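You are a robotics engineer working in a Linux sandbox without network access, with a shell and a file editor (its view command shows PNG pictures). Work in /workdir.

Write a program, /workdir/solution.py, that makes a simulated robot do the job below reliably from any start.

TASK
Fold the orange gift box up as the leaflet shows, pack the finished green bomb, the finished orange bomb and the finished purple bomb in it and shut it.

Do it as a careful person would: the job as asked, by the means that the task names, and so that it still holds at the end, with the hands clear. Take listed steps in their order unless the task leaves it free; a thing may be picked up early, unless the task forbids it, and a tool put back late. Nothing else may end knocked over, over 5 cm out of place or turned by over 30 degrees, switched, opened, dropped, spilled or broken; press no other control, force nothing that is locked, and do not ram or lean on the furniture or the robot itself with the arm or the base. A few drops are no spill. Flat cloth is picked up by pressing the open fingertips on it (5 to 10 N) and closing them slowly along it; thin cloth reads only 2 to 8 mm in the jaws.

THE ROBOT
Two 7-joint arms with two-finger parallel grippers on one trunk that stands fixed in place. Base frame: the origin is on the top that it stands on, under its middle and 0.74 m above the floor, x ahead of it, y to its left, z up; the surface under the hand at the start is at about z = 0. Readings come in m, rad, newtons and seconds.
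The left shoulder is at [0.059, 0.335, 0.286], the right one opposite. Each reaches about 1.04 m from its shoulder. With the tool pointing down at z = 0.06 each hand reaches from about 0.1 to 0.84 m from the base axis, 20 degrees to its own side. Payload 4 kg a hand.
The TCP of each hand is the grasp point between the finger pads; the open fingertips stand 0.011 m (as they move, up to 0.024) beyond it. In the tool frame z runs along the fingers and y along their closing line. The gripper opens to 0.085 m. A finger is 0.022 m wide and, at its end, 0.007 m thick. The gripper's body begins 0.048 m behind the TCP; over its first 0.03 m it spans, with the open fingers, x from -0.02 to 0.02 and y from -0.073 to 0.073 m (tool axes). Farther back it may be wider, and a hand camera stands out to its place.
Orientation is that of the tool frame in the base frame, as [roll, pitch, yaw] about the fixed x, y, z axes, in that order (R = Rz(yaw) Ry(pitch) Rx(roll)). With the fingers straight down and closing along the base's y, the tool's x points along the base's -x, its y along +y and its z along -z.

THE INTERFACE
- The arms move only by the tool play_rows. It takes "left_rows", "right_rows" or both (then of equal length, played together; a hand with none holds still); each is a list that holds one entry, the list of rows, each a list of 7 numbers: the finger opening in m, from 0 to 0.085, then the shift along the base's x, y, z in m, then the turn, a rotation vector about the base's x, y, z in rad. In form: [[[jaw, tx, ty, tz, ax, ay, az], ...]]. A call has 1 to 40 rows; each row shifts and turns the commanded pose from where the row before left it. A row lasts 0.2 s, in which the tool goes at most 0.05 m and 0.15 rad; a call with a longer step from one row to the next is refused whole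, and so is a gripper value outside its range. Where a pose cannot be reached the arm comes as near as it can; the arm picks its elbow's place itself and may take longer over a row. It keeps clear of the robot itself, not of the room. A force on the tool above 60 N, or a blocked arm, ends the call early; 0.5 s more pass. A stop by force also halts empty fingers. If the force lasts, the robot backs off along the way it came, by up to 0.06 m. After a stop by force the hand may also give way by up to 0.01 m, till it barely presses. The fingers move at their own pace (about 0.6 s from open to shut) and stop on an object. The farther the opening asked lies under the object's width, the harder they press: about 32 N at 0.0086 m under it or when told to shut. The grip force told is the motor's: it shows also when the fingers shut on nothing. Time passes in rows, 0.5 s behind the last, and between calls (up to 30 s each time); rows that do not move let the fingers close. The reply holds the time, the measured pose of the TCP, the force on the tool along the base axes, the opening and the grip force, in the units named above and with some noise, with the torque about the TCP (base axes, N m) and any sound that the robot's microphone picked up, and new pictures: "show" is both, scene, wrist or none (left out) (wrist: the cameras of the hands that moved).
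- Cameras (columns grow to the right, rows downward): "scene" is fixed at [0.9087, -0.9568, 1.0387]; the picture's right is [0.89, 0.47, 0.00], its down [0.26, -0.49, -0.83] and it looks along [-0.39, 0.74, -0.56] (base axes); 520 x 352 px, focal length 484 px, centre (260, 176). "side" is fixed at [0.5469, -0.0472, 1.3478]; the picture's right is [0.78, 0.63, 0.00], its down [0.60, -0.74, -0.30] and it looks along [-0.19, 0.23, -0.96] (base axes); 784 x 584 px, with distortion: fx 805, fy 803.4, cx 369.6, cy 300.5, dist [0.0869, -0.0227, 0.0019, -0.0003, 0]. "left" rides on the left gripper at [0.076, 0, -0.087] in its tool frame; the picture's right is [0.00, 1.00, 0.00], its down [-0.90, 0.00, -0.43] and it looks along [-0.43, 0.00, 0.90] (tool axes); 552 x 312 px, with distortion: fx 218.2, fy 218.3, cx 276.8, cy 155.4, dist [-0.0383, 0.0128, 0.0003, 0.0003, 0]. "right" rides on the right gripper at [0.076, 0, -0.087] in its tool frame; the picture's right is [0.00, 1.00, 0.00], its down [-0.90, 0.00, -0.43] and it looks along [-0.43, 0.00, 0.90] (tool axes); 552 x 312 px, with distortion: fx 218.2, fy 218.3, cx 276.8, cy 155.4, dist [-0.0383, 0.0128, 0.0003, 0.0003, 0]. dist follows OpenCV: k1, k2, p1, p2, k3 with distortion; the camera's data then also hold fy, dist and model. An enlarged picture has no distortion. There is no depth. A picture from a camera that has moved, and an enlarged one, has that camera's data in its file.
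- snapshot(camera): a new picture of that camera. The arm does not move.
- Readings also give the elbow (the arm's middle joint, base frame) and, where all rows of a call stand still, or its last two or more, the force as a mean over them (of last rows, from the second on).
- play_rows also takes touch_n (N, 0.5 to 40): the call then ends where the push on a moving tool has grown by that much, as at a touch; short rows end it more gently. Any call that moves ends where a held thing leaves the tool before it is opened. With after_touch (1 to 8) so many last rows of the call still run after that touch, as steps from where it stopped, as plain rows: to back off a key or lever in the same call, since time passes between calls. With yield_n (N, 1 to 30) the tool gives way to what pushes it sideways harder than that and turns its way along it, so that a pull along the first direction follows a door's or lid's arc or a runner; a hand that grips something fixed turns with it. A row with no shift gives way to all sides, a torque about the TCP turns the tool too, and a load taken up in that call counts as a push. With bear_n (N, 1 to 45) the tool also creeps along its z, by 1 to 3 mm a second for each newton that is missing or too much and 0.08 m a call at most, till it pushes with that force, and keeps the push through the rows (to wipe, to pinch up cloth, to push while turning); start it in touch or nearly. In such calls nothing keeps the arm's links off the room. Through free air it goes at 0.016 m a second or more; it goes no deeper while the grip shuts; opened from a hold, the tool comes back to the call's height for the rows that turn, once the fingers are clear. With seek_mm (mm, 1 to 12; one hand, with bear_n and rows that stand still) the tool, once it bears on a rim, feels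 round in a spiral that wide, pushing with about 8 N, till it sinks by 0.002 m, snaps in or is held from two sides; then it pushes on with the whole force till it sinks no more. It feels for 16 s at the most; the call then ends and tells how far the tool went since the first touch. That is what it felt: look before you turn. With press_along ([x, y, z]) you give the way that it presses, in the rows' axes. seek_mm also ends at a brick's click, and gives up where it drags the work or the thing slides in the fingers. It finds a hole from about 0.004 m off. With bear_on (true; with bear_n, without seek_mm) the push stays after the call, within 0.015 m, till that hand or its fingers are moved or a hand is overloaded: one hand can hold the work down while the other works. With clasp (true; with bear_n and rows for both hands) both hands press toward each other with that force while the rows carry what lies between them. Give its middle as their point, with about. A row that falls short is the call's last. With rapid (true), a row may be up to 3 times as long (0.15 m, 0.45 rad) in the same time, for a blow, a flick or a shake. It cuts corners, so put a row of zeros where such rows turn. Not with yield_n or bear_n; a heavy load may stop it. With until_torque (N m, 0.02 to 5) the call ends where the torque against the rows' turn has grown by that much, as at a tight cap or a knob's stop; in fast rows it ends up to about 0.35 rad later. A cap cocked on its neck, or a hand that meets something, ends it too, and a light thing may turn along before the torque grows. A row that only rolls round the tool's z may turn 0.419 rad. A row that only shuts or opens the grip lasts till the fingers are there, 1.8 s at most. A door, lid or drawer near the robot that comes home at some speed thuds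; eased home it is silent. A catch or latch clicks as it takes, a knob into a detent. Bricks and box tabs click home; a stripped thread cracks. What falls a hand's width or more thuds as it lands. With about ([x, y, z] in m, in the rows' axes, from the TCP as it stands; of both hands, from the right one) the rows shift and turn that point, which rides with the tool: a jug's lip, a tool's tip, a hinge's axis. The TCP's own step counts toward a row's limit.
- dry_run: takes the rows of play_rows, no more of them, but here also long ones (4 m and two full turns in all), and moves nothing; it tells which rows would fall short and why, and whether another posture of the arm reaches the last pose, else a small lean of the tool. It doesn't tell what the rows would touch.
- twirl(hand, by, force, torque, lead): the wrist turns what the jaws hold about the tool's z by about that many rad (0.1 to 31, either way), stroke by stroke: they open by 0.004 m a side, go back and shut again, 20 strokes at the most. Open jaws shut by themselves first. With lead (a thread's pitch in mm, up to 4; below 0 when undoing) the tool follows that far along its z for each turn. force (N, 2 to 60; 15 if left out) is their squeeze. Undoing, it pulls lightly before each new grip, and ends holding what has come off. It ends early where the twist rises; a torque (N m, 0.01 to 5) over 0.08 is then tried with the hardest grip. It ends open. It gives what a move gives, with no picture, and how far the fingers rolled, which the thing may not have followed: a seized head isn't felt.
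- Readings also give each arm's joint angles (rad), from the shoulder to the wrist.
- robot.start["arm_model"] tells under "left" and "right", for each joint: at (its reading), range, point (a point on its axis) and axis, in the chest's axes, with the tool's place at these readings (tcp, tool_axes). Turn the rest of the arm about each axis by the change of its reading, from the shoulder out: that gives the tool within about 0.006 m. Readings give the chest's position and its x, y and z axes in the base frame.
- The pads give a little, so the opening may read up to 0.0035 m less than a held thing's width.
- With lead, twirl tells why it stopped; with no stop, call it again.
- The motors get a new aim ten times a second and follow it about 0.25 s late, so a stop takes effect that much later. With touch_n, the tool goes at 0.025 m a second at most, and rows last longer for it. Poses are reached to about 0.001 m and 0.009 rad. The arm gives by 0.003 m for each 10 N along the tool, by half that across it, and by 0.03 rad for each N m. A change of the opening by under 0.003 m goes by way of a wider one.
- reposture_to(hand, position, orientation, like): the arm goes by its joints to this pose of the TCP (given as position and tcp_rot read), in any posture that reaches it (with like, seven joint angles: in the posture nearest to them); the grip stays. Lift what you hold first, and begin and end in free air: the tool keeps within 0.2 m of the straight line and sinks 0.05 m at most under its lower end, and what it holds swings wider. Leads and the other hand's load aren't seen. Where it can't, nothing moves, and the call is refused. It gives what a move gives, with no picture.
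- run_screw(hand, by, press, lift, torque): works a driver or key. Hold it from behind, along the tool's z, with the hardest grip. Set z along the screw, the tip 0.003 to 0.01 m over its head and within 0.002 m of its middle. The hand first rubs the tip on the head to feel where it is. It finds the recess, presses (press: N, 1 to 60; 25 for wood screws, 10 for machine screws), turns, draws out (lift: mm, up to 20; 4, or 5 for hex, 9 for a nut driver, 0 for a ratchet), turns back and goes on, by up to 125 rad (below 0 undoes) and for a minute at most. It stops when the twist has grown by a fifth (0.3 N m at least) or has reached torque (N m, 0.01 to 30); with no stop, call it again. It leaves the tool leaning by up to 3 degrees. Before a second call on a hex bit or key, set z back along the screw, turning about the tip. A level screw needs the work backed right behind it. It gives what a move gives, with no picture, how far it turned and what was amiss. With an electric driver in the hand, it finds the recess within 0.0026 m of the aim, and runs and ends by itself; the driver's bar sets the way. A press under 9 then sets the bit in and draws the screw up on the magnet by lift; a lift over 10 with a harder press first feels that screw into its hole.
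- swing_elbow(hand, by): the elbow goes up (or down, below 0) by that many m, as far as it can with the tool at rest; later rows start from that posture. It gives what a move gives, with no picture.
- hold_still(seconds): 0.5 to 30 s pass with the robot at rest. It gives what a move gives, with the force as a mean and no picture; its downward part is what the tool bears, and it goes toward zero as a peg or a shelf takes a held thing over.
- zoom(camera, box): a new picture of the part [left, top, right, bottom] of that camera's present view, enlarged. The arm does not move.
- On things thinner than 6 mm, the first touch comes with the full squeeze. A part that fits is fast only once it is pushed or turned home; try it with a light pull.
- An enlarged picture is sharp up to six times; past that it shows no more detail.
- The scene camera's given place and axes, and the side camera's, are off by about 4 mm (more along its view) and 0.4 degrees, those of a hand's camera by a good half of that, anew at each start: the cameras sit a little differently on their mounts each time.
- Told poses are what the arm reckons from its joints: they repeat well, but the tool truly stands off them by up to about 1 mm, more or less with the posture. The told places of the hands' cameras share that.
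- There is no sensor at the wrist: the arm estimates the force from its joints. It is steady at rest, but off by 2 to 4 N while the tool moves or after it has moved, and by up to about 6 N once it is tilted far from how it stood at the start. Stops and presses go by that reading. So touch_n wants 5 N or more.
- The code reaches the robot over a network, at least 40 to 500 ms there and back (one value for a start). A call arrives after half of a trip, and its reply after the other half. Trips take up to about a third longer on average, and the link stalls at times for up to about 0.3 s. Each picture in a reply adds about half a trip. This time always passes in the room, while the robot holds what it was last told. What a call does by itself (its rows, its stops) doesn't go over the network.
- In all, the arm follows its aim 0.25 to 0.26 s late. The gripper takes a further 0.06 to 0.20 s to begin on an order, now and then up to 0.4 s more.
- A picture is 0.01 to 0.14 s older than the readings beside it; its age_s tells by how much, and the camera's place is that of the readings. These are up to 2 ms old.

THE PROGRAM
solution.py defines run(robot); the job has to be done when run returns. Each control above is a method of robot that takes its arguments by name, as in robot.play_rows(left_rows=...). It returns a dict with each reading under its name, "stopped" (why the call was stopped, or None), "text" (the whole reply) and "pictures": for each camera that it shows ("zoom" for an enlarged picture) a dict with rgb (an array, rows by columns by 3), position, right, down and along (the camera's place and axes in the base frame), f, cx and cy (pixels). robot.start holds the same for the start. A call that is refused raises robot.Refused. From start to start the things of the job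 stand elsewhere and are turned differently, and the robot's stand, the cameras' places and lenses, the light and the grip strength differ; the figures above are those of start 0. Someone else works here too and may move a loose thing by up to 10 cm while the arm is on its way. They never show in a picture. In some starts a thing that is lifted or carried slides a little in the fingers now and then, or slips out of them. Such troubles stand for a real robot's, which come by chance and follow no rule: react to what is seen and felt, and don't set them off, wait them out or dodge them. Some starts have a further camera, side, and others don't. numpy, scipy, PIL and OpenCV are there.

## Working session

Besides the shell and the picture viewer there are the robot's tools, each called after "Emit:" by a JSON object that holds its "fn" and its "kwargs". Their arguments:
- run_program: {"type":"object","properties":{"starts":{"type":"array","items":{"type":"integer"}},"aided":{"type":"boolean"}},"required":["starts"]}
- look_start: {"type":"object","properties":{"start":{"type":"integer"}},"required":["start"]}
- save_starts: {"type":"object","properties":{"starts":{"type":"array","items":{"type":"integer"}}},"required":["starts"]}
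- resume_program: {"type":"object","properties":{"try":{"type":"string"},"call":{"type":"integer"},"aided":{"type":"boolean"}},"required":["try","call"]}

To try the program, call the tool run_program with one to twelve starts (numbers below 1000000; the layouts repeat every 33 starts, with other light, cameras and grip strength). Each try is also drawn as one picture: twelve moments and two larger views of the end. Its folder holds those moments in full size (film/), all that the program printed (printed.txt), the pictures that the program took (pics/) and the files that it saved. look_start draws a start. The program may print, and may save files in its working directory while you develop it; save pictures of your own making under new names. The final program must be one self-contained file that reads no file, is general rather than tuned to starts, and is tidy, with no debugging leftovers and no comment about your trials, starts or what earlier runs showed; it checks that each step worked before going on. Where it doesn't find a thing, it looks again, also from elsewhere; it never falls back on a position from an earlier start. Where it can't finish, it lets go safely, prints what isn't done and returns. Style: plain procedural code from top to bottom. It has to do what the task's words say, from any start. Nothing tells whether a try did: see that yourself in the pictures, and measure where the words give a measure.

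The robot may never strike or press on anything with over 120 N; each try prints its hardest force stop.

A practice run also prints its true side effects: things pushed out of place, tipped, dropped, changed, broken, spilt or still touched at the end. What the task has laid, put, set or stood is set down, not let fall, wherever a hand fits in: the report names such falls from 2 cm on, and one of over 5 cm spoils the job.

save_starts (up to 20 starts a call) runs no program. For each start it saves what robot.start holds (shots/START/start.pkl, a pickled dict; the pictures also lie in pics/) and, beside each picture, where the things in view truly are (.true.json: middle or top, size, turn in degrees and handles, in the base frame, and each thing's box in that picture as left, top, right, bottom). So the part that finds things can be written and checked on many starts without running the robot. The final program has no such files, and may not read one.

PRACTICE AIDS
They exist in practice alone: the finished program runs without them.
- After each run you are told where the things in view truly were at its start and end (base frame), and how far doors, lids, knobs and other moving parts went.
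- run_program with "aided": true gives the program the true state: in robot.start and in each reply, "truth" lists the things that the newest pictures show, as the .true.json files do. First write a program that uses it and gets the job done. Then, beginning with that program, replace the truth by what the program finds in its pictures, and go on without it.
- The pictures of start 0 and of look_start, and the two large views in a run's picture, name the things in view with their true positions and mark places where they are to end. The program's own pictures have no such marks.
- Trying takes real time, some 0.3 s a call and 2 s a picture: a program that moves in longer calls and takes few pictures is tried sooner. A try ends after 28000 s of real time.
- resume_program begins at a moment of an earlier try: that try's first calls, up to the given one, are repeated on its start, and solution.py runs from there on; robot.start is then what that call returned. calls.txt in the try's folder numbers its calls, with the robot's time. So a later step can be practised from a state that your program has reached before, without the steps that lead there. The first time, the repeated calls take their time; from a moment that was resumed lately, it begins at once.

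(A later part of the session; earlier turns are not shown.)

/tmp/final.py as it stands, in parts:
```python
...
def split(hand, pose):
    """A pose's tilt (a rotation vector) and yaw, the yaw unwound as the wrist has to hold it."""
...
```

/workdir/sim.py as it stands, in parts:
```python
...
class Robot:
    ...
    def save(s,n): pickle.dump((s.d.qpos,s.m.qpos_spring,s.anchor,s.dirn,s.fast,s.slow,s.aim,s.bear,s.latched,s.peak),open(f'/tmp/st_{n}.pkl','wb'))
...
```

View /workdir/v/b.png

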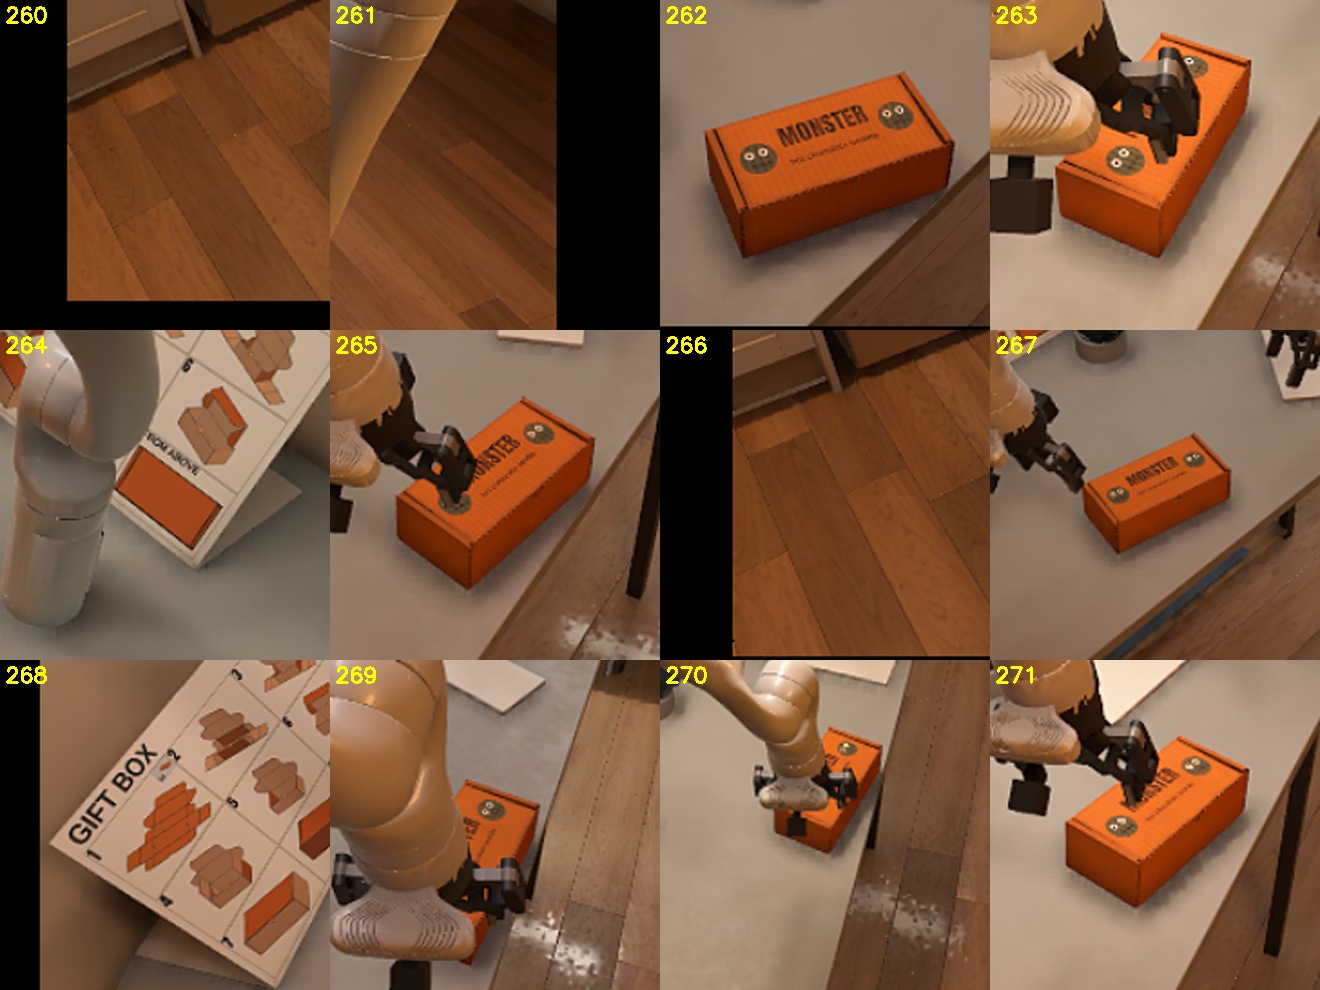

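View /workdir/runs/069_start269/film.png

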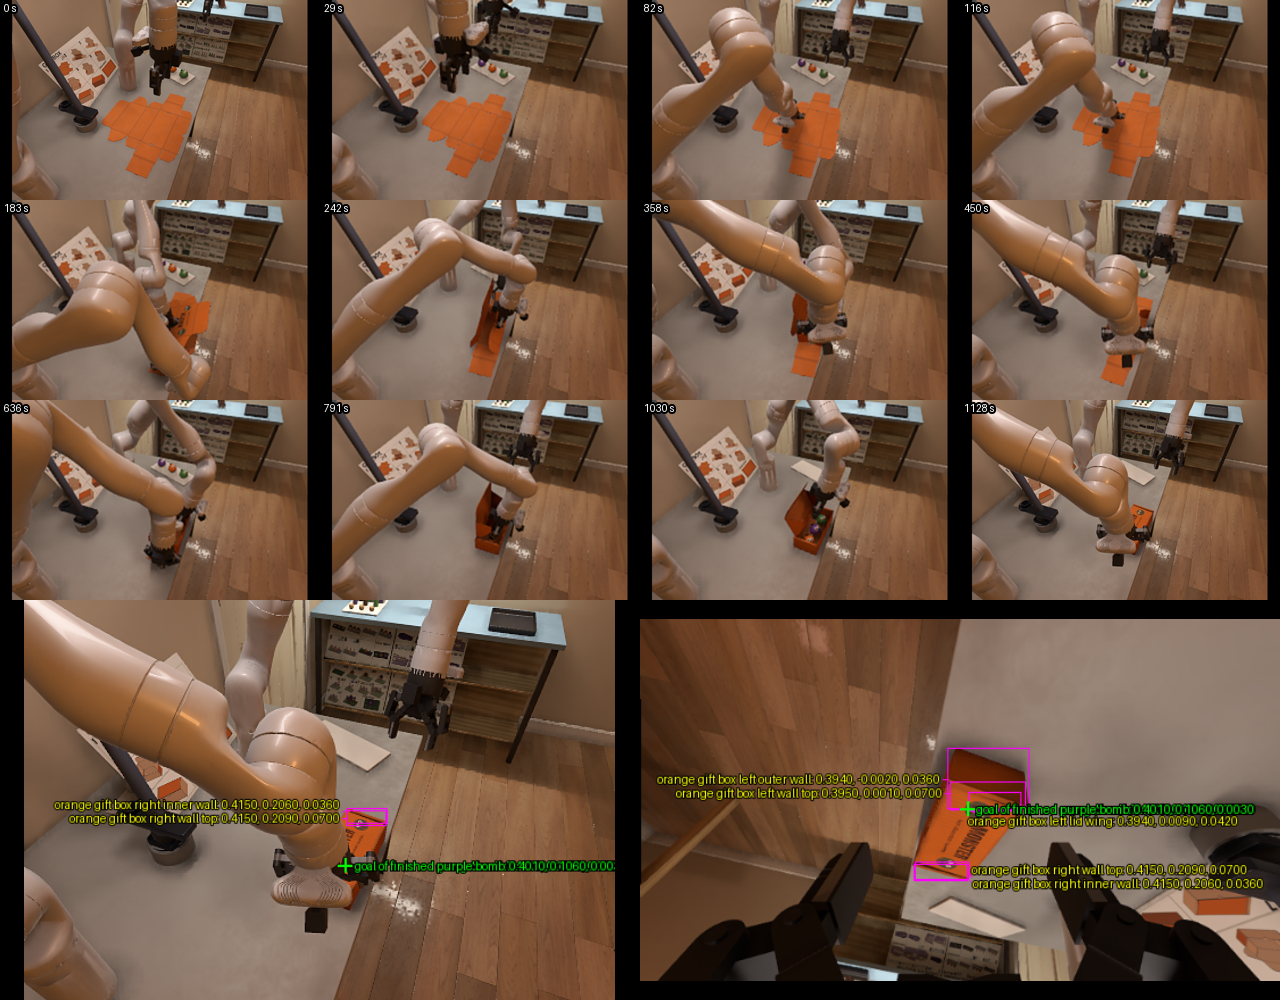

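```bash
cd /workdir && ls runs/069_start269/pics/*.png | tail -60 | xargs -n1 basename | tr '\n' ' '; echo; tail -130 runs/069_start269/calls.txt | cut -c1-130
```

```text
218_right.png 222_left.png 239_left.png 240_right.png 242_left.png 243_right.png 248_right.png 259_left.png 260_right.png 261_left.png 262_right.png 267_right.png 284_left.png 285_right.png 287_left.png 288_right.png 292_left.png 300_left.png 301_right.png 302_left.png 303_right.png 307_right.png 314_left.png 315_right.png 316_left.png 317_right.png 322_left.png 331_left.png 332_right.png 340_left.png 341_right.png 344_left.png 345_right.png 351_left.png 353_left.png 363_left.png 369_left.png 370_right.png 374_left.png 375_right.png 380_left.png 382_left.png 393_left.png 400_left.png 401_right.png 404_left.png 405_right.png 410_left.png 412_left.png 423_left.png 429_left.png 430_right.png 433_left.png 434_right.png 442_left.png 443_right.png 445_left.png 447_right.png 459_left.png 460_right.png 
281 818.9 s hold_still
282 825.8 s play_rows
283 827.7 s play_rows
284 829.2 s play_rows
285 833.3 s play_rows
286 833.5 s snapshot
287 833.8 s snapshot
288 845.3 s play_rows
289 848.3 s play_rows
290 850.2 s play_rows
291 854.6 s play_rows
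292 857.0 s play_rows
293 859.8 s play_rows
294 864.2 s play_rows
295 864.4 s snapshot
296 864.7 s snapshot
297 868.3 s play_rows
298 870.1 s play_rows
299 870.3 s snapshot
300 870.6 s snapshot
301 874.8 s play_rows
302 878.3 s play_rows
303 879.2 s play_rows
304 880.3 s play_rows
305 880.5 s snapshot
306 881.9 s play_rows
307 882.1 s snapshot
308 884.8 s play_rows
309 887.0 s play_rows
310 888.3 s play_rows
311 890.1 s play_rows
312 891.4 s play_rows
313 892.8 s play_rows
314 894.3 s play_rows
315 896.3 s play_rows
316 900.8 s play_rows
317 901.0 s snapshot
318 904.6 s play_rows
319 907.4 s play_rows
320 914.5 s play_rows
321 915.8 s play_rows
322 920.4 s play_rows
323 920.6 s snapshot
324 920.9 s snapshot
325 924.5 s play_rows
326 927.4 s play_rows
327 927.6 s snapshot
328 927.9 s snapshot
329 932.6 s play_rows
330 936.9 s play_rows
331 937.8 s play_rows
332 938.9 s play_rows
333 939.1 s snapshot
334 940.5 s play_rows
335 940.7 s snapshot
336 944.1 s play_rows
337 946.4 s play_rows
338 948.2 s play_rows
339 950.0 s play_rows
340 951.3 s play_rows
341 953.1 s play_rows
342 954.4 s play_rows
343 955.9 s play_rows
344 957.8 s play_rows
345 962.9 s play_rows
346 963.1 s snapshot
347 966.7 s play_rows
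348 969.3 s play_rows
349 975.6 s play_rows
350 976.9 s play_rows
351 981.1 s play_rows
352 981.3 s snapshot
353 981.7 s snapshot
354 985.2 s play_rows
355 989.1 s play_rows
356 989.3 s snapshot
357 989.6 s snapshot
358 993.8 s play_rows
359 998.0 s play_rows
360 999.7 s play_rows
361 1000.8 s play_rows
362 1001.0 s snapshot
363 1002.4 s play_rows
364 1002.6 s snapshot
365 1005.2 s play_rows
366 1007.0 s play_rows
367 1008.4 s play_rows
368 1010.1 s play_rows
369 1011.5 s play_rows
370 1013.2 s play_rows
371 1014.7 s play_rows
372 1016.2 s play_rows
373 1018.3 s play_rows
374 1023.8 s play_rows
375 1024.0 s snapshot
376 1027.6 s play_rows
377 1030.4 s play_rows
378 1031.7 s play_rows
379 1036.4 s play_rows
380 1036.6 s snapshot
381 1036.8 s snapshot
382 1041.2 s play_rows
383 1042.4 s play_rows
384 1042.8 s snapshot
385 1043.1 s snapshot
386 1048.9 s play_rows
387 1057.6 s play_rows
388 1058.5 s play_rows
389 1067.2 s play_rows
390 1071.7 s play_rows
391 1076.3 s play_rows
392 1081.0 s play_rows
393 1081.2 s snapshot
394 1081.5 s snapshot
395 1084.5 s play_rows
396 1084.7 s snapshot
397 1085.1 s snapshot
398 1090.3 s play_rows
399 1093.2 s play_rows
400 1098.3 s play_rows
401 1101.0 s play_rows
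402 1102.7 s play_rows
403 1104.6 s play_rows
404 1107.7 s play_rows
405 1116.4 s play_rows
406 1118.3 s play_rows
407 1122.5 s play_rows
408 1127.8 s play_rows
409 1128.0 s snapshot
410 1128.3 s snapshot
```

```bash
cd /workdir && cat > /tmp/last.py <<'E'
import glob
from PIL import Image, ImageDraw
W,H=414,234
im=Image.new('RGB',(W*4,H*6))
for k,s in enumerate(range(260,272)):
    f=sorted(glob.glob(f'runs/069_start{s}/pics/*_left.png'))[-1], sorted(glob.glob(f'runs/069_start{s}/pics/*_right.png'))[-1]
    for j,p in enumerate(f):
        t=Image.open(p).convert('RGB').resize((W,H)); ImageDraw.Draw(t).text((4,4),f'{s} {p.split("/")[-1]}',fill='yellow')
        im.paste(t,((k%2*2+j)*W,k//2*H))
im.save('v/last.png')
im=Image.new('RGB',(552*2,312*2))
for k,n in enumerate(['429_left','430_right','433_left','434_right']):
    im.paste(Image.open(f'runs/069_start269/pics/{n}.png').convert('RGB'),(k%2*552,k//2*312))
im.save('v/p269.png')
E
python3 /tmp/last.py
```

```text
(no output)
```

View /workdir/v/last.png

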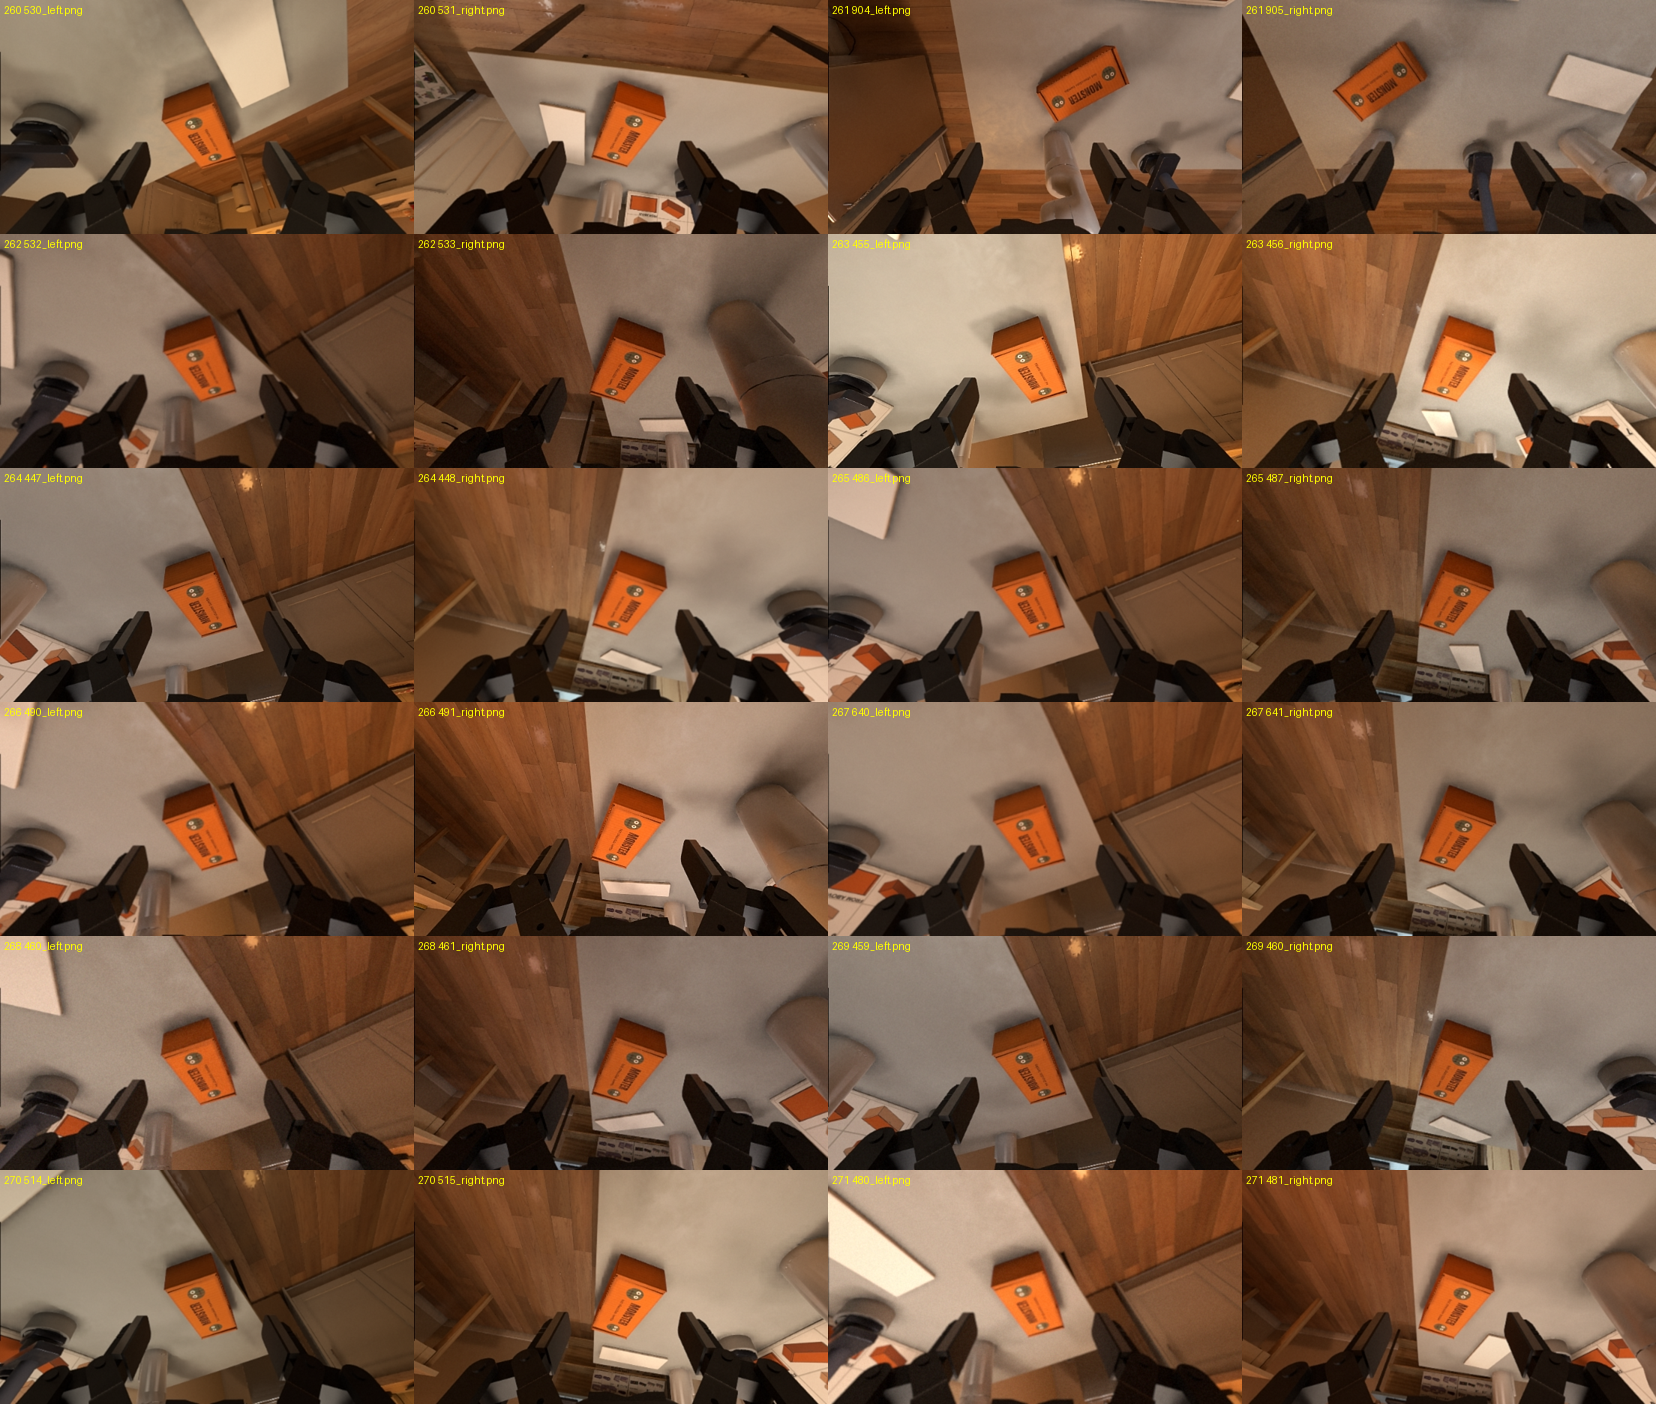

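View /workdir/v/p269.png

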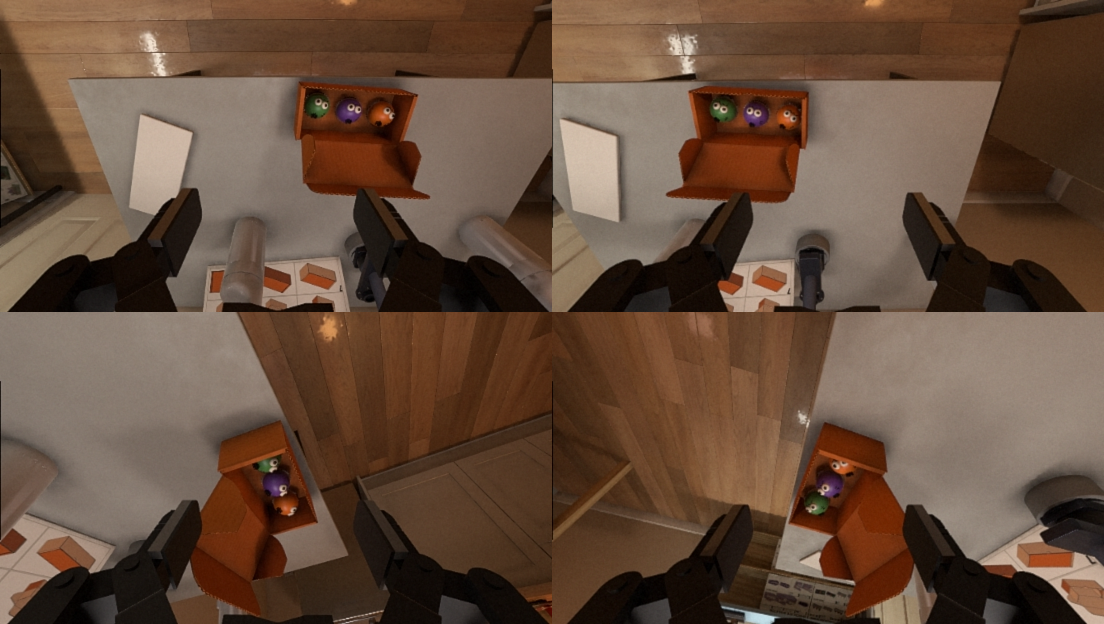

